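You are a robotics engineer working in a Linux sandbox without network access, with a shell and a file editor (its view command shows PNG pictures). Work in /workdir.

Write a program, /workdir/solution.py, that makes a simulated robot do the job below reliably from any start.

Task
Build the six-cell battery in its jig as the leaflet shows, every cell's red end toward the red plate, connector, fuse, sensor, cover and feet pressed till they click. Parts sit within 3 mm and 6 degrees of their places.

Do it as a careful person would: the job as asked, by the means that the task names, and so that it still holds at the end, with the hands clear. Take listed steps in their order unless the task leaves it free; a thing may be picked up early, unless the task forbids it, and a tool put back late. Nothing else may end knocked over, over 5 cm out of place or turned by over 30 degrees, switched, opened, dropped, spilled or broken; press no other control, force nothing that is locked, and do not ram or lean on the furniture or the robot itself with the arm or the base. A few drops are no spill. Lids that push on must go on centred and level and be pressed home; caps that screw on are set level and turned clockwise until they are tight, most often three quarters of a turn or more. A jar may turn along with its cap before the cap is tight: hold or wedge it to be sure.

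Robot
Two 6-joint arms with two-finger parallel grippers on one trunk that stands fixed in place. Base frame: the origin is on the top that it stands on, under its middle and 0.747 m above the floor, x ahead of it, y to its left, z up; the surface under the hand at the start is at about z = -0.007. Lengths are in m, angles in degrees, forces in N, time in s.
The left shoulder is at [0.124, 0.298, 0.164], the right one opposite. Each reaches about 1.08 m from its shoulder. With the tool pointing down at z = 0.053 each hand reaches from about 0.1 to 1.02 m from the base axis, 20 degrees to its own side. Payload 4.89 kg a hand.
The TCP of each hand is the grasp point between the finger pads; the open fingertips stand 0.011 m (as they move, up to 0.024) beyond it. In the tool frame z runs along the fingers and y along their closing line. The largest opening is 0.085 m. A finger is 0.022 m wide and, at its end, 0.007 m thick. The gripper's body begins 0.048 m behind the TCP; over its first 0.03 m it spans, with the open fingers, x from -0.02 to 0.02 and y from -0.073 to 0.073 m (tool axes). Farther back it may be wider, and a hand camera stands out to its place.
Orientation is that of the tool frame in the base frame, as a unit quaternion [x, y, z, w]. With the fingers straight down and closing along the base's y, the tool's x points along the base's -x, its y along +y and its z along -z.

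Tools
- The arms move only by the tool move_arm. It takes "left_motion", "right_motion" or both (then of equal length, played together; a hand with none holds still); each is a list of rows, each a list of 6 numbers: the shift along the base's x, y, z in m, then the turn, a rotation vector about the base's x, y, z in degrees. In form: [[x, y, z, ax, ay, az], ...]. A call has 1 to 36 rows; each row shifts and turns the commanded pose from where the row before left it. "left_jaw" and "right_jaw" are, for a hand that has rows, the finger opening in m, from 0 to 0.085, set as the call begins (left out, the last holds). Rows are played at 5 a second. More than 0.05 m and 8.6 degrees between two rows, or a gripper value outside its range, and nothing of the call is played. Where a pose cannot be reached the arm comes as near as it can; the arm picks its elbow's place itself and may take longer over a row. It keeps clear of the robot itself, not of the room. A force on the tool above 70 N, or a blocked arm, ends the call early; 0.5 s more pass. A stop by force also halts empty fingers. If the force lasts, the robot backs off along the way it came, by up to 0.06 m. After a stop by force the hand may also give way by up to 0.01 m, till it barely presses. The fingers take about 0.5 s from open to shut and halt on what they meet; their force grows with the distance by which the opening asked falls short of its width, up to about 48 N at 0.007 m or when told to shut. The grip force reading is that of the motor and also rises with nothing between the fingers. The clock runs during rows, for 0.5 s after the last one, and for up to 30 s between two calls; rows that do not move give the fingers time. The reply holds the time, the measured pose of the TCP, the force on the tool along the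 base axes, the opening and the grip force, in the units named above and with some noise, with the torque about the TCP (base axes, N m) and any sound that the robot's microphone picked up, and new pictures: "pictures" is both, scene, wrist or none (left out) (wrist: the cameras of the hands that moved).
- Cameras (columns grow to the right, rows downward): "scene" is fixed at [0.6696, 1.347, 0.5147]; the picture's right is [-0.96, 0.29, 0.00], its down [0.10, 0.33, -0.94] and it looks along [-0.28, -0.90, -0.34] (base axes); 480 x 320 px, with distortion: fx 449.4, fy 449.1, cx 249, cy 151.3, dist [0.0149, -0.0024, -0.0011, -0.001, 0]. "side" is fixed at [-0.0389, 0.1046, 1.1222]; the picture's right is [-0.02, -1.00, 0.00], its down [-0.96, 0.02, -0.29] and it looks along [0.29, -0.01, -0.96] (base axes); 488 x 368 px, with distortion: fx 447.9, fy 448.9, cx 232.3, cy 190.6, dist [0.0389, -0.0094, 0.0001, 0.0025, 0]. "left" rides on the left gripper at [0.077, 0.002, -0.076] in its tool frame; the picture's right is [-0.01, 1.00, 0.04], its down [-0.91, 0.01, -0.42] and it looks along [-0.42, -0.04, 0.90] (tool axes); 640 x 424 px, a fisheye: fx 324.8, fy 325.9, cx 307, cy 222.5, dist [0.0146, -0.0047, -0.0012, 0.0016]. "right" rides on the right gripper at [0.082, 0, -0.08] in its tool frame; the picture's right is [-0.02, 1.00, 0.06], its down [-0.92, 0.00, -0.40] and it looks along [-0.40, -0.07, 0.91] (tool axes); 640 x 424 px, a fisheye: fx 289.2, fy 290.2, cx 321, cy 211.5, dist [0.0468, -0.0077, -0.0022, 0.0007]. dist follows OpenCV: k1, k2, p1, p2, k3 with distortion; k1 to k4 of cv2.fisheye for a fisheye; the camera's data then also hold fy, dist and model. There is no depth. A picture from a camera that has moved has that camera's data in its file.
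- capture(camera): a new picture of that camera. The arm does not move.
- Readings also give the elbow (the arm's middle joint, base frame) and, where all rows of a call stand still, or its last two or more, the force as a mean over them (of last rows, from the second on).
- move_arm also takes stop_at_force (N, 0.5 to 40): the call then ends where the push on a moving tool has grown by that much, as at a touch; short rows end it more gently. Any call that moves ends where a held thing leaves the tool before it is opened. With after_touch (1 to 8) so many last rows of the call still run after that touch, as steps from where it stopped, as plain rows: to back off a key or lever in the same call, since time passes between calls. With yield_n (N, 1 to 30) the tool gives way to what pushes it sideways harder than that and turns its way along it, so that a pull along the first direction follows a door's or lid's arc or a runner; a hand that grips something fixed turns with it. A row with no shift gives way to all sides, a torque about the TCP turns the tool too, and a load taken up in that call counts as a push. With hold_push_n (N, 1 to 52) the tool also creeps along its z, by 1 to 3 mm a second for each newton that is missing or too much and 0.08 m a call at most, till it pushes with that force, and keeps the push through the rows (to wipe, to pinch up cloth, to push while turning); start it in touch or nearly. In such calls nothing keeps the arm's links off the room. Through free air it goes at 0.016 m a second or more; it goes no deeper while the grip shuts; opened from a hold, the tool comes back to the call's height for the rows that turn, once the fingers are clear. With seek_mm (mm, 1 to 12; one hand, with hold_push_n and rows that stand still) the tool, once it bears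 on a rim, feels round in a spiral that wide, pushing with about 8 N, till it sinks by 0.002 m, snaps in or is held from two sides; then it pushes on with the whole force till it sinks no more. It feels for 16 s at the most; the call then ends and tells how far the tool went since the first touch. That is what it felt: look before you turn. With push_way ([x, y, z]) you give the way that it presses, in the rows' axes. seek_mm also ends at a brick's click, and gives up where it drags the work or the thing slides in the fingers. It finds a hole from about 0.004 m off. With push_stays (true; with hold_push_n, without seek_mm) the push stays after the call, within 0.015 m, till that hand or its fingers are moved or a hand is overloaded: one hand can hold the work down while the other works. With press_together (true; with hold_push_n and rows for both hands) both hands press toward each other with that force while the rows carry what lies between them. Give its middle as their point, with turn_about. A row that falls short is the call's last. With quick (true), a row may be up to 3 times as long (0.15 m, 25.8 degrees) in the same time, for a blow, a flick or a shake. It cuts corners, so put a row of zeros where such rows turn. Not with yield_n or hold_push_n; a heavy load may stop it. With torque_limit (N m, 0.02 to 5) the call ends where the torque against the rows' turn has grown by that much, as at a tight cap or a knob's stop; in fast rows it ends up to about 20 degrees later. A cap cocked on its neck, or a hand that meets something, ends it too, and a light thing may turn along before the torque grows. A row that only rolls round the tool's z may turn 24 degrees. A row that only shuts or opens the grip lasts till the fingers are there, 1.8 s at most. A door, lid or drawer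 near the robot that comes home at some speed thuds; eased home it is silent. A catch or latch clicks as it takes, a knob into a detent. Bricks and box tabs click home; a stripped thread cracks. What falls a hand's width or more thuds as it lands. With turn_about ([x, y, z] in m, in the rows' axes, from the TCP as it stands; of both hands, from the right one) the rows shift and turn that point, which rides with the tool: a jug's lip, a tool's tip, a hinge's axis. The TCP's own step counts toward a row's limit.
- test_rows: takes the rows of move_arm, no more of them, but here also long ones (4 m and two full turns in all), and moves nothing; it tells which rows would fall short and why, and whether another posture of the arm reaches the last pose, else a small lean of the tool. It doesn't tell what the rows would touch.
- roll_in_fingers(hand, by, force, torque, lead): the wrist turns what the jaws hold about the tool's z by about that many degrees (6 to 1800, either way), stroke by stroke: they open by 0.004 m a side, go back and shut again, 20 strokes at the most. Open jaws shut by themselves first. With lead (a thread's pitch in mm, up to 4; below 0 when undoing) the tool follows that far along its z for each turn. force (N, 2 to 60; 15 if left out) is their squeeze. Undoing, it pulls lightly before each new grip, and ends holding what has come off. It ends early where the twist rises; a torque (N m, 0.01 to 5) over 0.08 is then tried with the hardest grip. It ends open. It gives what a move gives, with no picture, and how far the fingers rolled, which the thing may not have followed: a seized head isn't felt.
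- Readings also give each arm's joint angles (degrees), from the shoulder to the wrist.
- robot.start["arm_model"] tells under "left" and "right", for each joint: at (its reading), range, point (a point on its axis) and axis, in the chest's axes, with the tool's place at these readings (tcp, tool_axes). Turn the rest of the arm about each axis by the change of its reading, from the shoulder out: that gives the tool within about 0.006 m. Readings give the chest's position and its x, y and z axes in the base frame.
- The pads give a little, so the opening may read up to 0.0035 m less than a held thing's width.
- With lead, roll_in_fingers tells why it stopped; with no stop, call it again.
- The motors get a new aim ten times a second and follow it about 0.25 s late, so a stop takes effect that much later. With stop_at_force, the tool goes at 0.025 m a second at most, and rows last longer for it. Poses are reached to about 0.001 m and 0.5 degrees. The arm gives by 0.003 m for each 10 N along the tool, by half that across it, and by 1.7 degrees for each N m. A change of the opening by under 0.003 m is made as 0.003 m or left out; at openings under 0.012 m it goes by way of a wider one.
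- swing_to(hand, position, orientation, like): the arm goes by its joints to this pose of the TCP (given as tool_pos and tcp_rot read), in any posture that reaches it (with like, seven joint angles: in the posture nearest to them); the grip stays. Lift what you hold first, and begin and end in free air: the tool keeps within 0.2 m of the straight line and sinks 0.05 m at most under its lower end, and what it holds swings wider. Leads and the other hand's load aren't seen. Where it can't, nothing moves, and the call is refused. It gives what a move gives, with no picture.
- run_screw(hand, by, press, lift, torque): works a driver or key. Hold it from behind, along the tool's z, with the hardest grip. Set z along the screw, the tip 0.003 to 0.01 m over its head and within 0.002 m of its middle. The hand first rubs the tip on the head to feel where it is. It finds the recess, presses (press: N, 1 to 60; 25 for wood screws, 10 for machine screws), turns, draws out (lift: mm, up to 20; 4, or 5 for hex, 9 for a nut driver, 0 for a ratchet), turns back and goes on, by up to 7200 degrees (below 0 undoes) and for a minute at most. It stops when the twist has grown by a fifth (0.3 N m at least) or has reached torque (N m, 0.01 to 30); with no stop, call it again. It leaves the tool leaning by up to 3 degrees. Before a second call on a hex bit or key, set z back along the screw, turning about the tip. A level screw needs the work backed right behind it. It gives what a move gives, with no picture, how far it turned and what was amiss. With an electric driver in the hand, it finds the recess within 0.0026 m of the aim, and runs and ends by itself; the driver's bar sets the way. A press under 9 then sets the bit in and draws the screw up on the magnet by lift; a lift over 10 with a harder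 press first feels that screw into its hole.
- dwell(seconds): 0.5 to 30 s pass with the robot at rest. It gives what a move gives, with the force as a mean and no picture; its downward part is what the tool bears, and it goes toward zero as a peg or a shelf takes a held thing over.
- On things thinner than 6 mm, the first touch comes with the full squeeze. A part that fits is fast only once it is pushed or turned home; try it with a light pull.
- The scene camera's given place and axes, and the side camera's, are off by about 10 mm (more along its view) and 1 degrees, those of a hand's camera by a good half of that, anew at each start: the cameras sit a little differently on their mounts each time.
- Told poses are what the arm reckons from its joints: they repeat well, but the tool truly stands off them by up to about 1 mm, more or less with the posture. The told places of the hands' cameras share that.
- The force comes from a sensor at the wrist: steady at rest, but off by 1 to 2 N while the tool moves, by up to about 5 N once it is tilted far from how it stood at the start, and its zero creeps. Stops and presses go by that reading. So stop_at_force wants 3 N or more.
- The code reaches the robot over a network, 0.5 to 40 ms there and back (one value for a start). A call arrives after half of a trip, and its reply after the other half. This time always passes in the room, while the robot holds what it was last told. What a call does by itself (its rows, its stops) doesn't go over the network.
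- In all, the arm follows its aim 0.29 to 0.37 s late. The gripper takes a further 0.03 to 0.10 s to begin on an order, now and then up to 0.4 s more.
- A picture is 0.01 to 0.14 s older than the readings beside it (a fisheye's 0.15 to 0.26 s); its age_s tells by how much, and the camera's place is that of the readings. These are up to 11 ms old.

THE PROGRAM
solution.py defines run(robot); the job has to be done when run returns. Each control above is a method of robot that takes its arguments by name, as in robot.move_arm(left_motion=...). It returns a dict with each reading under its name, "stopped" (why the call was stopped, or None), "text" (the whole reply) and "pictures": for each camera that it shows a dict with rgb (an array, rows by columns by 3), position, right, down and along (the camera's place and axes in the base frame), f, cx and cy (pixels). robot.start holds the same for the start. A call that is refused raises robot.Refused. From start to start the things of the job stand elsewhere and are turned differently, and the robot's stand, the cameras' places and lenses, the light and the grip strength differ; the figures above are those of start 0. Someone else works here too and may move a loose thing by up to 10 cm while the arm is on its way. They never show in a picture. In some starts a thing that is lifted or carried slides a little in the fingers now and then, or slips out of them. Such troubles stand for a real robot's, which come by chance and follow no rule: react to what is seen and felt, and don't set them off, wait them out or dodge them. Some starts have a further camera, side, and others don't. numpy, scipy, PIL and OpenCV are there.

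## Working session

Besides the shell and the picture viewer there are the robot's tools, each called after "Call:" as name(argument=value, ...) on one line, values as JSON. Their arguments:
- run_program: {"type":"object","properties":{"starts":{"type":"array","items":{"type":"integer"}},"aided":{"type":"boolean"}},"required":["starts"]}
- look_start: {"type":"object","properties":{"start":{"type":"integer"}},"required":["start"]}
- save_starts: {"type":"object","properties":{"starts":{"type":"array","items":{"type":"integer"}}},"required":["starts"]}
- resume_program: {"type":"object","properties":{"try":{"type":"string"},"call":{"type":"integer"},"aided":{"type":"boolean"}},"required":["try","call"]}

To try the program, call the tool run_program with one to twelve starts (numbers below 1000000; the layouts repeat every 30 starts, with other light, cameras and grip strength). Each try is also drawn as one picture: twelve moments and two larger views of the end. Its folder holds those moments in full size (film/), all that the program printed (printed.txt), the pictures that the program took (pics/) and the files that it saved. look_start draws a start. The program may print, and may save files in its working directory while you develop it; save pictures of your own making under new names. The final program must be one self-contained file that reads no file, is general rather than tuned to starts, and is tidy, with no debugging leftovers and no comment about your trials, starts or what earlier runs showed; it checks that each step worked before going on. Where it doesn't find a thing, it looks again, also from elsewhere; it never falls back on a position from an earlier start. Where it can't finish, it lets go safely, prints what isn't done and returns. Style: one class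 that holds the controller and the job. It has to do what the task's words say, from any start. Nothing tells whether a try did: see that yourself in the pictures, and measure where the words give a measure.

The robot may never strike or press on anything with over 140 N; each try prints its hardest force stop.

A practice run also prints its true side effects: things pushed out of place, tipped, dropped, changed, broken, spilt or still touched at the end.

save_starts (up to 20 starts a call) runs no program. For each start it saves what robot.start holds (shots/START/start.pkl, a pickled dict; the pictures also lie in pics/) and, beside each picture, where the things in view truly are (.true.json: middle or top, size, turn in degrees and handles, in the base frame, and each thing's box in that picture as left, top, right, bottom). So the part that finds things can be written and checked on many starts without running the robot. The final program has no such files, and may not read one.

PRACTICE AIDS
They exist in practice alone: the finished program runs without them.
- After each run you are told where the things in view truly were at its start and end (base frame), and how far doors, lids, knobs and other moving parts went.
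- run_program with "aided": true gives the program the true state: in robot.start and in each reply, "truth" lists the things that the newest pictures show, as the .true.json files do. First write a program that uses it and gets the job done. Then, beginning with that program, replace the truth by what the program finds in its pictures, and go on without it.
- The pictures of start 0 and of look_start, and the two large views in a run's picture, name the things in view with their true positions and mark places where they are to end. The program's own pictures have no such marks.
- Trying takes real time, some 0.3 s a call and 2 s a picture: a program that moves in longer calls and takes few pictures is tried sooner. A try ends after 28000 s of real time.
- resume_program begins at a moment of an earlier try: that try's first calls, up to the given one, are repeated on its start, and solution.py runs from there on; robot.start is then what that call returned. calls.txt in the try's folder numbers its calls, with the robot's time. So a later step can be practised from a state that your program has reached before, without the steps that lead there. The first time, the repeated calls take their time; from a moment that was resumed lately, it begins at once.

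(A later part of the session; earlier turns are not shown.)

View /workdir/v/a.png

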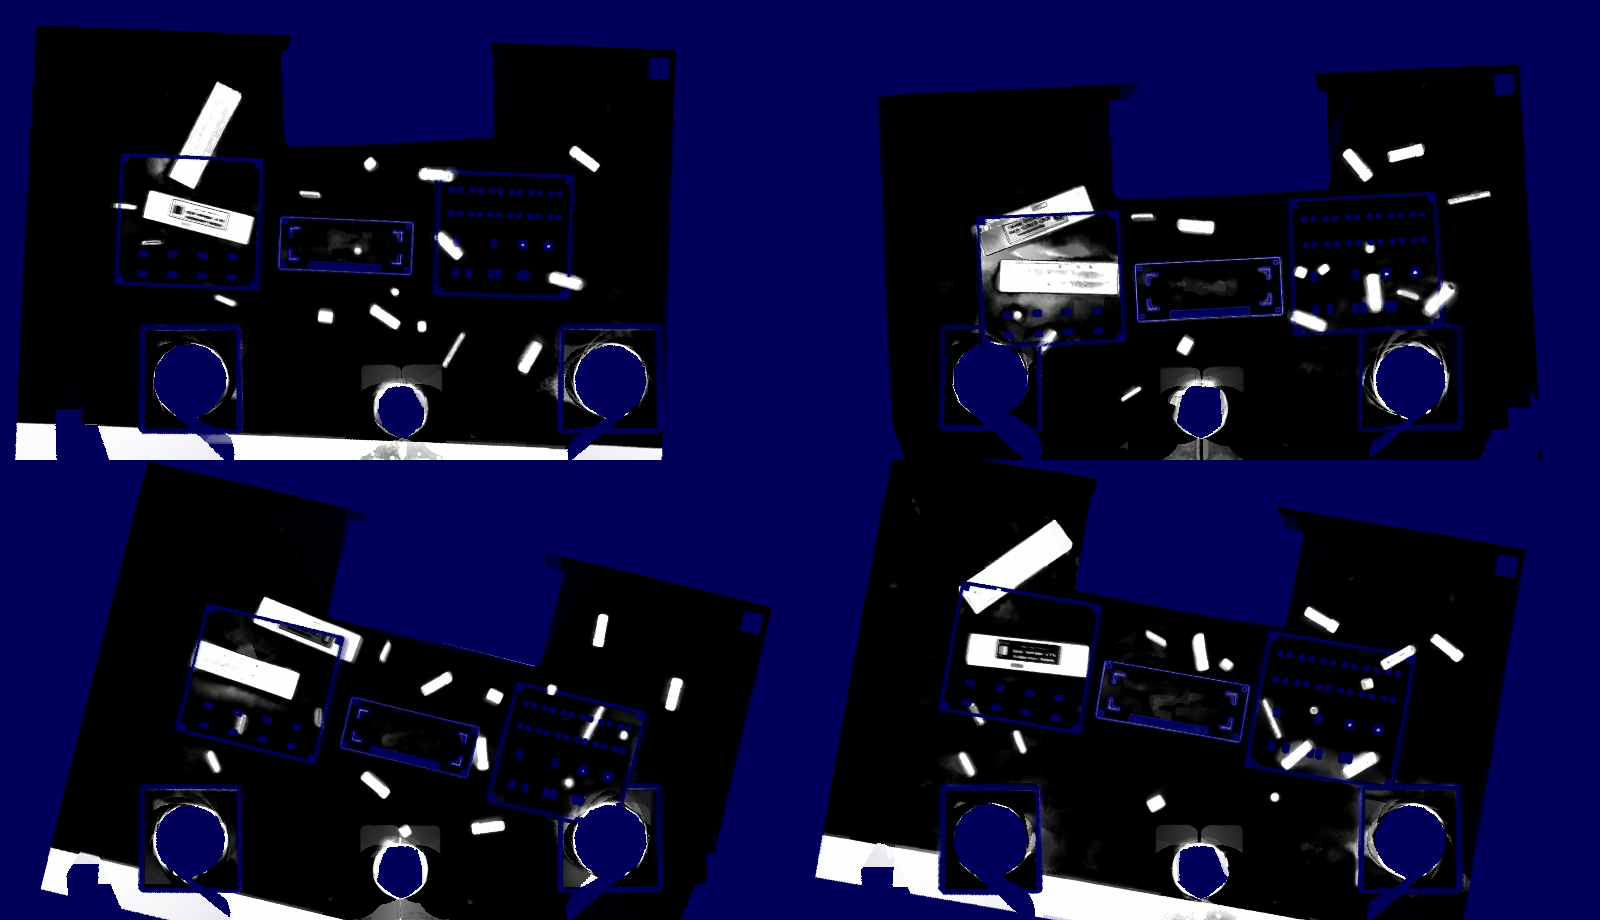

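```bash
cd /workdir && ls -la && wc -l src/* probes/* *.py
```

```text
total 101352
drwxr-xr-x 10 agent agent      4096 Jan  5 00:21 .
drwxr-xr-x 22 root  root       4096 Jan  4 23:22 ..
-rw-r--r--  1 agent agent     47297 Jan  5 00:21 all_src.py
-rw-r--r--  1 agent agent      7778 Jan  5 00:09 cal.pkl
-rw-r--r--  1 agent agent       400 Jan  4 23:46 cal0.npy
-rw-r--r--  1 agent agent      7778 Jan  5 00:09 cal2.pkl
-rw-r--r--  1 agent agent      7613 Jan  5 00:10 cal3.pkl
-rw-r--r--  1 agent agent      6581 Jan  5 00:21 dev.py
-rw-r--r--  1 agent agent       384 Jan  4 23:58 jig0.npy
-rw-r--r--  1 agent agent       437 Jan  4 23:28 mont.py
drwxr-xr-x  2 agent agent      4096 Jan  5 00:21 old
-rw-r--r--  1 agent agent 103583802 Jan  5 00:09 pads.pkl
drwxr-xr-x  2 agent agent      4096 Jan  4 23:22 pics
drwxr-xr-x  2 agent agent      4096 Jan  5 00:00 probes
drwxr-xr-x 23 agent agent      4096 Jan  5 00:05 runs
-rw-r--r--  1 agent agent       176 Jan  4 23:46 shell0.npy
drwxr-xr-x 32 agent agent      4096 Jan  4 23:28 shots
-rw-r--r--  1 agent agent       316 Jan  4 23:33 show.py
-rw-r--r--  1 agent agent     30907 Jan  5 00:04 solution.py
drwxr-xr-x  2 agent agent      4096 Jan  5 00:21 src
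drwxr-xr-x  3 agent agent      4096 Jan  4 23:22 start0
-rw-r--r--  1 agent agent       768 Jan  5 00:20 t1.py
-rw-r--r--  1 agent agent       953 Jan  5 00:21 t_bench.py
-rw-r--r--  1 agent agent       227 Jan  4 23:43 truth.py
drwxr-xr-x  2 agent agent      4096 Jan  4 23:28 v
   193 src/a_kin.py
   124 src/b_shape.py
   104 src/c_parts.py
   254 src/d_vis.py
    11 src/e_robot.py
   147 src/f_bench.py
   148 probes/data.py
   833 all_src.py
    98 dev.py
     9 mont.py
     8 show.py
   566 solution.py
    12 t1.py
    17 t_bench.py
     6 truth.py
  2530 total
```

```bash
cd /workdir && cat src/a_kin.py src/b_shape.py
```

```text
"""Builds the six-cell battery in its jig with a two-armed robot.

The hand cameras are calibrated on the jig, the bench is surveyed, and every
part is located by fitting its edge model to close pictures.  Parts that can't
go straight to their seats are first moved, turned or stood up on a free spot.
Lengths are in metres and angles in degrees; part drawings are in millimetres.
"""
import itertools
from types import SimpleNamespace as Record

import cv2
import numpy as np
from scipy import ndimage
from scipy.optimize import least_squares
from scipy.spatial import ConvexHull
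from scipy.spatial.transform import Rotation

# ---------------------------------------------------------------- geometry

MM = 0.001
EX, EY, EZ = np.eye(3)
DOWN = np.diag([-1.0, 1.0, -1.0])
CORNERS = np.array(list(itertools.product((-1.0, 1.0), repeat=3)))


def turn(axis, degrees=1.0):
    return Rotation.from_rotvec(np.radians(degrees) * np.asarray(axis, float)).as_matrix()


def turn_between(first, second):
    """The rotation vector, in degrees, that takes one pose's axes to another's."""
    return Rotation.from_matrix(second[:3, :3] @ first[:3, :3].T).as_rotvec(degrees=True)


def pose(place=(0, 0, 0), axes=np.eye(3)):
    """A 4 x 4 pose, or a stack of them."""
    result = np.zeros(np.broadcast_shapes(np.shape(place)[:-1], np.shape(axes)[:-2]) + (4, 4))
    result[..., :3, :3], result[..., :3, 3], result[..., 3, 3] = axes, place, 1
    return result


def inverse(frame):
    return pose(-frame[:3, :3].T @ frame[:3, 3], frame[:3, :3].T)


def shifted(frame, shift):
    return pose(frame[..., :3, 3] + shift, frame[..., :3, :3])


def nudged(frame, step):
    """The pose shifted by step[:3] mm and turned about its origin by step[3:6] degrees."""
    return pose(frame[..., :3, 3] + step[..., :3] * MM, turn(step[..., 3:6]) @ frame[..., :3, :3])


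def scaled(frame, factor):
    return frame * [factor, factor, factor, 1]


def placed(frame, points):
    origin = frame[:3, 3] if frame.ndim == 2 else frame[..., None, :3, 3]
    return np.asarray(points) @ np.swapaxes(frame[..., :3, :3], -1, -2) + origin


def unit(vector):
    return vector / (np.linalg.norm(vector, axis=-1, keepdims=True) + 1e-12)


def dot(first, second):
    return (first * second).sum(-1)


def heading(vector):
    return np.degrees(np.arctan2(vector[..., 1], vector[..., 0]))


def wrapped(degrees):
    return (degrees + 180) % 360 - 180


def segment_gap(a0, a1, b0, b1):
    """The distance between segments a and b."""
    u, v, w = a1 - a0, b1 - b0, a0 - b0
    uu, uv, vv, uw, vw = dot(u, u) + 1e-12, dot(u, v), dot(v, v) + 1e-12, dot(u, w), dot(v, w)
    s = np.clip((uv * vw - vv * uw) / (uu * vv - uv * uv + 1e-15), 0, 1)
    t = np.clip((uv * s + vw) / vv, 0, 1)
    s = np.clip((uv * t - uw) / uu, 0, 1)
    return np.linalg.norm(w + u * s[..., None] - v * t[..., None], axis=-1)


def box_gap(points, frame, half):
    """The signed distance of points from a box."""
    excess = np.abs((points - frame[:3, 3]) @ frame[:3, :3]) - half
    return np.linalg.norm(np.maximum(excess, 0), axis=-1) + np.minimum(excess.max(-1), 0)


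# ---------------------------------------------------------------- the arms

SIDE = {"left": 1.0, "right": -1.0}
OTHER = {"left": "right", "right": "left"}
BASE = {hand: np.array([0.06, 0.42 * side, 0.1638]) for hand, side in SIDE.items()}
UPPER_ARM, FOREARM, WRIST_OFFSET, WRIST_LINK, TOOL_LENGTH = 0.425, 0.392, 0.134, 0.1, 0.242
JOINT_LOW = np.array([-165, -90, 14, -60, 22, -171])
JOINT_HIGH = np.array([165, 108, 161, 268, 158, 171])
LINK_RADII = np.array([0.071, 0.063, 0.041, 0.06, 0.035, 0.041, 0.036, 0.038, 0.014, 0.007, 0.006, 0.006])
LINK_BULK = np.array([0.075, 0.065, 0.05, 0.06, 0.045, 0.048, 0.048, 0.045, 0.022, 0.03, 0.013, 0.013])
POST = np.array([[[[0, 0, -0.05], [0, 0, 0.034]], [[0.007, 0, 0.094], [0, 0, 0.094]], [[0, 0, 0.094], [-0.158, 0, 0.8]]]])
POST_RADII, POST_BULK = np.array([0.031, 0.005, 0.0]), np.array([0.048, 0.04, 0.025])
SELF_MARGIN = 0.025
WIDEST = 0.085
PAD_WIDTH, PAD_THICKNESS, PAD_LENGTH = 0.022, 0.0075, 0.0375


def tip_reach(opening):
    """How far the fingertips stand beyond the TCP."""
    return np.interp(opening, (0, 0.008, 0.018, 0.026, 0.035, 0.045, 0.055, 0.063, 0.07, 0.078, 0.0853),
                     (0.0241, 0.0243, 0.0242, 0.0238, 0.023, 0.0217, 0.0198, 0.0179, 0.0159, 0.0132, 0.0104))


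def arm_state(hand, tools, opening=WIDEST):
    """Joint angles and link segments of an arm, elbow up, for a stack of tool poses."""
    tools = np.asarray(tools).reshape(-1, 4, 4)
    side, base = SIDE[hand], BASE[hand]
    x, y, z, tcp = (tools[:, :3, k] for k in range(4))
    wrist3 = tcp - TOOL_LENGTH * z
    radius = np.maximum(np.linalg.norm((wrist3 - base)[:, :2], axis=1), WRIST_OFFSET)
    pan = np.radians(heading(wrist3 - base)) + side * np.arcsin(WRIST_OFFSET / radius)
    ahead = np.stack([np.cos(pan), np.sin(pan), 0 * pan], 1)
    inward = side * np.cross(ahead, EZ)
    pitch = np.arctan2(-dot(z, ahead), -z[:, 2])
    link = ahead * np.cos(pitch)[:, None] - EZ * np.sin(pitch)[:, None]
    wrist2 = wrist3 - WRIST_LINK * link
    out, up = dot(wrist2 - base, ahead), (wrist2 - base)[:, 2]
    bend = np.arccos(np.clip((out ** 2 + up ** 2 - UPPER_ARM ** 2 - FOREARM ** 2) / (2 * UPPER_ARM * FOREARM), -1, 1))
    lift = np.arctan2(out, up) - np.arctan2(FOREARM * np.sin(bend), UPPER_ARM + FOREARM * np.cos(bend))
    swing = np.arccos(np.clip(dot(z, inward), -1, 1))
    roll = np.arctan2(side * dot(np.cross(link, x), z), -dot(link, x))
    joints = np.degrees(np.stack([-side * pan, lift, bend, lift + bend - pitch, swing, roll], 1))
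    root = np.broadcast_to(base, tcp.shape)
    elbow = root + UPPER_ARM * (ahead * np.sin(lift)[:, None] + EZ * np.cos(lift)[:, None])
    spread = (opening / 2 + 0.002) * y
    knuckles = 0.057 * y
    tip = tcp + (tip_reach(opening) - 0.008) * z
    links = [(root - 0.16 * EZ, root + 0.02 * EZ),
             (root + 0.038 * inward, root + 0.158 * inward),
             (root + 0.138 * inward, elbow + 0.138 * inward),
             (elbow + 0.027 * inward, elbow + 0.147 * inward),
             (elbow + 0.007 * inward, wrist2 - 0.127 * inward),
             (wrist2 - 0.147 * inward, wrist2 - 0.007 * inward),
             (wrist2 - 0.02 * link, wrist3),
             (wrist3 - 0.02 * z, tcp - 0.09 * z),
             (tcp - 0.057 * z - knuckles, tcp - 0.057 * z + knuckles),
             (tcp - 0.1 * z + 0.04 * x, tcp - 0.098 * z + 0.082 * x),
             (tcp - 0.03 * z + spread, tip + spread),
             (tcp - 0.03 * z - spread, tip - spread)]
    return joints, np.array(links).transpose(2, 0, 1, 3)


def tool_poses(hand, joints):
    """The tool poses for a stack of joint angles."""
    side = SIDE[hand]
    pan, lift, bend, wrist, swing, roll = np.radians(joints).T[..., None]
    ahead = EX * np.cos(pan) - side * EY * np.sin(pan)
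    inward, pitch = side * np.cross(ahead, EZ), lift + bend - wrist
    link = ahead * np.cos(pitch) - EZ * np.sin(pitch)
    z = inward * np.cos(swing) - np.sin(swing) * (ahead * np.sin(pitch) + EZ * np.cos(pitch))
    x = side * np.sin(roll) * np.cross(z, link) - link * np.cos(roll)
    place = (BASE[hand] + ahead * (UPPER_ARM * np.sin(lift) + FOREARM * np.sin(lift + bend))
             + EZ * (UPPER_ARM * np.cos(lift) + FOREARM * np.cos(lift + bend))
             + WRIST_OFFSET * inward + WRIST_LINK * link + TOOL_LENGTH * z)
    return pose(place, np.stack([x, np.cross(z, x), z], -1))


def link_gaps(links, radii, others, other_radii):
    """The gaps between each of a stack of arms' links and each of some other links."""
    gaps = segment_gap(links[:, :, None, 0], links[:, :, None, 1], others[:, None, :, 0], others[:, None, :, 1])
    return gaps - radii[:, None] - other_radii


def robot_clearance(hand, tools, other_tool, opening=WIDEST):
    """For each tool pose, the room left to the robot's own parts; negative out of reach."""
    joints, links = arm_state(hand, tools, opening)
    gaps = [link_gaps(links[:, 5:], LINK_RADII[5:], links[:, :3], LINK_RADII[:3]),
            link_gaps(links[:, 3:], LINK_RADII[3:], POST, POST_RADII)]
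    if other_tool is not None:
        gaps.append(link_gaps(links[:, 2:], LINK_RADII[2:], arm_state(OTHER[hand], other_tool)[1], LINK_RADII))
    gap = np.min([each.min((1, 2)) for each in gaps], 0) - SELF_MARGIN
    return np.where(((joints > JOINT_LOW) & (joints < JOINT_HIGH)).all(1), gap, -1.0)


def robot_balls(hand, tool, other_tool):
    """Middles and radii of balls that fill what a hand's camera may see of the post and the arms."""
    links = np.vstack([POST[0], arm_state(hand, tool)[1][0, :6], arm_state(OTHER[hand], other_tool)[1][0]])
    return np.linspace(links[:, 0], links[:, 1], 12).reshape(-1, 3), np.tile(np.r_[POST_BULK, LINK_BULK[:6], LINK_BULK], 12)


# ---------------------------------------------------------------- solid models

MAP_CORNER, MAP_SHAPE = np.array([-0.3, -1.0]), (2000, 1300)


def block(xs, ys, zs, bevel=0.0):
    """The corners of a box, bevelled round its bottom; a bare number spans both ways."""
    xs, ys = (np.array(span if np.ndim(span) else (-span, span), float) for span in (xs, ys))
    inset = np.array([bevel, -bevel]) / 2
    return np.array(list(itertools.product(xs, ys, (zs[0] + bevel, zs[1])))
                    + list(itertools.product(xs + inset, ys + inset, zs[:1])))


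def drum(rings, along=2, sides=24):
    """The corners of a round solid, from the (place, radius) of its rings."""
    angles = np.arange(sides) * 2 * np.pi / sides
    points = [(radius * np.cos(a), radius * np.sin(a), place) for place, radius in rings for a in angles]
    return np.roll(points, along - 2, axis=1)


def outline(xs, ys, z):
    return np.array([(xs[i], ys[k], z) for i, k in ((0, 0), (1, 0), (1, 1), (0, 1), (0, 0))])


def lattice(xs, ys, zs, step):
    """Evenly spread points over three spans; a bare number is a single place."""
    lines = [np.linspace(*span, int(abs(span[1] - span[0]) / step) + 2) if np.ndim(span) else [span] for span in (xs, ys, zs)]
    return np.array(list(itertools.product(*lines)), float)


def inside(planes, points):
    return (points @ planes[:, :3].T + planes[:, 3]).max(-1) < 0


def build_model(solids, marks=(), prints=(), scale=1.0, piece=4.0, facing=EZ, origin=(0, 0, 0)):
    """Edge pieces and coloured surface points of a union of convex (colour, corners) solids.

    Marks are lines, and prints are (colour, outline) rectangles, on faces that look the way of facing.
    """
    hulls = [ConvexHull(corners) for _, corners in solids]
    planes = [np.unique(hull.equations.round(7), axis=0) for hull in hulls]
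    patch = sum(hull.area for hull in hulls) / 160
    pieces, samples = [], []
    chance = np.random.default_rng(0)

    def cut(start, end, fewest):
        count = max(int(np.linalg.norm(end - start) / piece + 0.6), fewest)
        return [(start + (end - start) * (k + 0.5) / count, (end - start) / count) for k in range(count)]

    for index, ((colour, corners), hull) in enumerate(zip(solids, hulls)):
        others = [(solids[k][0], planes[k]) for k in range(len(solids)) if k != index]
        for face, neighbours in enumerate(hull.neighbors):
            for k, neighbour in enumerate(neighbours):
                first, second = hull.equations[[face, neighbour], :3]
                if neighbour < face or first @ second > 0.9999:
                    continue
                beside = 0.02 * unit(np.array([first - second, second - first])) + 0.002 * unit(first + second)
                for middle, span in cut(*corners[np.delete(hull.simplices[face], k)], 0):
                    buried = any(inside(other, np.vstack([middle + beside, middle + 0.02 * unit(first + second)])).all()
                                 or (name == colour and inside(other, middle + beside).any()) for name, other in others)
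                    if not buried:
                        pieces.append((middle, span, first, second))
        triangles = corners[hull.simplices]
        areas = np.linalg.norm(np.cross(triangles[:, 1] - triangles[:, 0], triangles[:, 2] - triangles[:, 0]), axis=1) / 2
        for face in np.searchsorted(areas.cumsum(), np.arange(patch / 2, 0.999 * hull.area, patch)):
            point, normal = chance.dirichlet((1.3, 1.3, 1.3)) @ triangles[face], hull.equations[face, :3]
            printed = [name for name, rim in prints if normal @ facing > 0.9 and (rim[0] < point)[:2].all() and (point < rim[2])[:2].all()]
            if not any(inside(other, point + 0.02 * normal) for _, other in others):
                samples.append(((printed + [colour])[0], point, normal))
    for line in list(marks) + [rim for _, rim in prints]:
        for start, end in zip(line, line[1:]):
            pieces += [(middle, span, facing, facing) for middle, span in cut(start, end, 1)]
    size = scale * MM
    middles, spans, firsts, seconds = map(np.array, zip(*pieces))
    colours, points, normals = map(np.array, zip(*samples))
    bodies = [(corners - origin) * size for _, corners in solids]
    bend = dot(firsts, seconds)
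    return Record(middles=(middles - origin) * size, spans=spans * size, firsts=firsts, seconds=seconds,
                  smooth=(bend > 0.85) & (bend < 0.9999), colours=colours, points=(points - origin) * size,
                  normals=normals, patch=patch, bodies=bodies, corners=np.vstack(bodies), half=np.vstack(bodies).max(0),
                  planes=[np.c_[each[:, :3], (each[:, 3] + each[:, :3] @ origin) * size] for each in planes])


def stamp(relief, model, frame):
    """Raises a height map, with one cell to the millimetre, to the top of a model."""
    for corners, planes in zip(model.bodies, model.planes):
        cells = (placed(frame, corners)[:, :2] - MAP_CORNER) / MM
        (x0, y0), (x1, y1) = np.clip([cells.min(0), cells.max(0) + 2], 0, MAP_SHAPE[::-1]).astype(int)
        planes = planes @ np.linalg.inv(frame)
        spots = np.stack(np.meshgrid(np.arange(x0, x1), np.arange(y0, y1)), -1) * MM + MAP_CORNER
        rise = np.where(np.abs(planes[:, 2]) < 1e-6, 1e-6, planes[:, 2])
        heights = -(spots @ planes[:, :2].T + planes[:, 3]) / rise
        top, bottom = heights[..., rise > 0].min(-1), heights[..., rise < 0].max(-1)
        relief[y0:y1, x0:x1] = np.maximum(relief[y0:y1, x0:x1], np.where(top > bottom, top, -1))


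def under(chart, points):
    """The values of a map of the bench under points."""
    cells = np.clip((points[..., :2] - MAP_CORNER) / MM + 0.5, 0, np.array(MAP_SHAPE[::-1]) - 1).astype(int)
    return chart[cells[..., 1], cells[..., 0]]


def widened(chart, reach):
    """The largest value within so many cells."""
    return cv2.dilate(chart, cv2.getStructuringElement(cv2.MORPH_ELLIPSE, (2 * reach + 1,) * 2))


def gripper_solids(opening):
    """Pads, fingers, linkage and palm in the tool frame, in millimetres."""
    gap, tip = opening / 2 / MM, tip_reach(opening) / MM
    pad = block(11, (gap, gap + PAD_THICKNESS / MM), (tip - PAD_LENGTH / MM, tip))
    finger = np.vstack([block(7, (gap + 7, gap + 11.5), (tip - 8, tip - 7)), block(8, (gap + 7, gap + 15), (tip - 39, tip - 38))])
    linkage = np.vstack([block(15, (gap + 2, gap + 22), (tip - 40, tip - 38.5)), block(20, (0, 0.4 * gap + 57), (-75, tip - 62))])
    return [("black", corners * [1, side, 1]) for side in (1, -1) for corners in (pad, finger, linkage)] + [
        ("black", block(38, 45, (-100, -66)))]


def pad_model():
    """The lines that the hand camera sees on the pads of the open fingers."""
    lines = [np.roll(outline((44.22, 49.38), (-26.61, 7.78), 11), 1, axis=1),
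             np.array([(8, 42.82, 11.01), (-11.03, 42.82, 11.01), (-11.03, 42.82, -20)])]
    return build_model(gripper_solids(WIDEST)[-1:], [line * [1, side, 1] for line in lines for side in (1, -1)], facing=EX)
```

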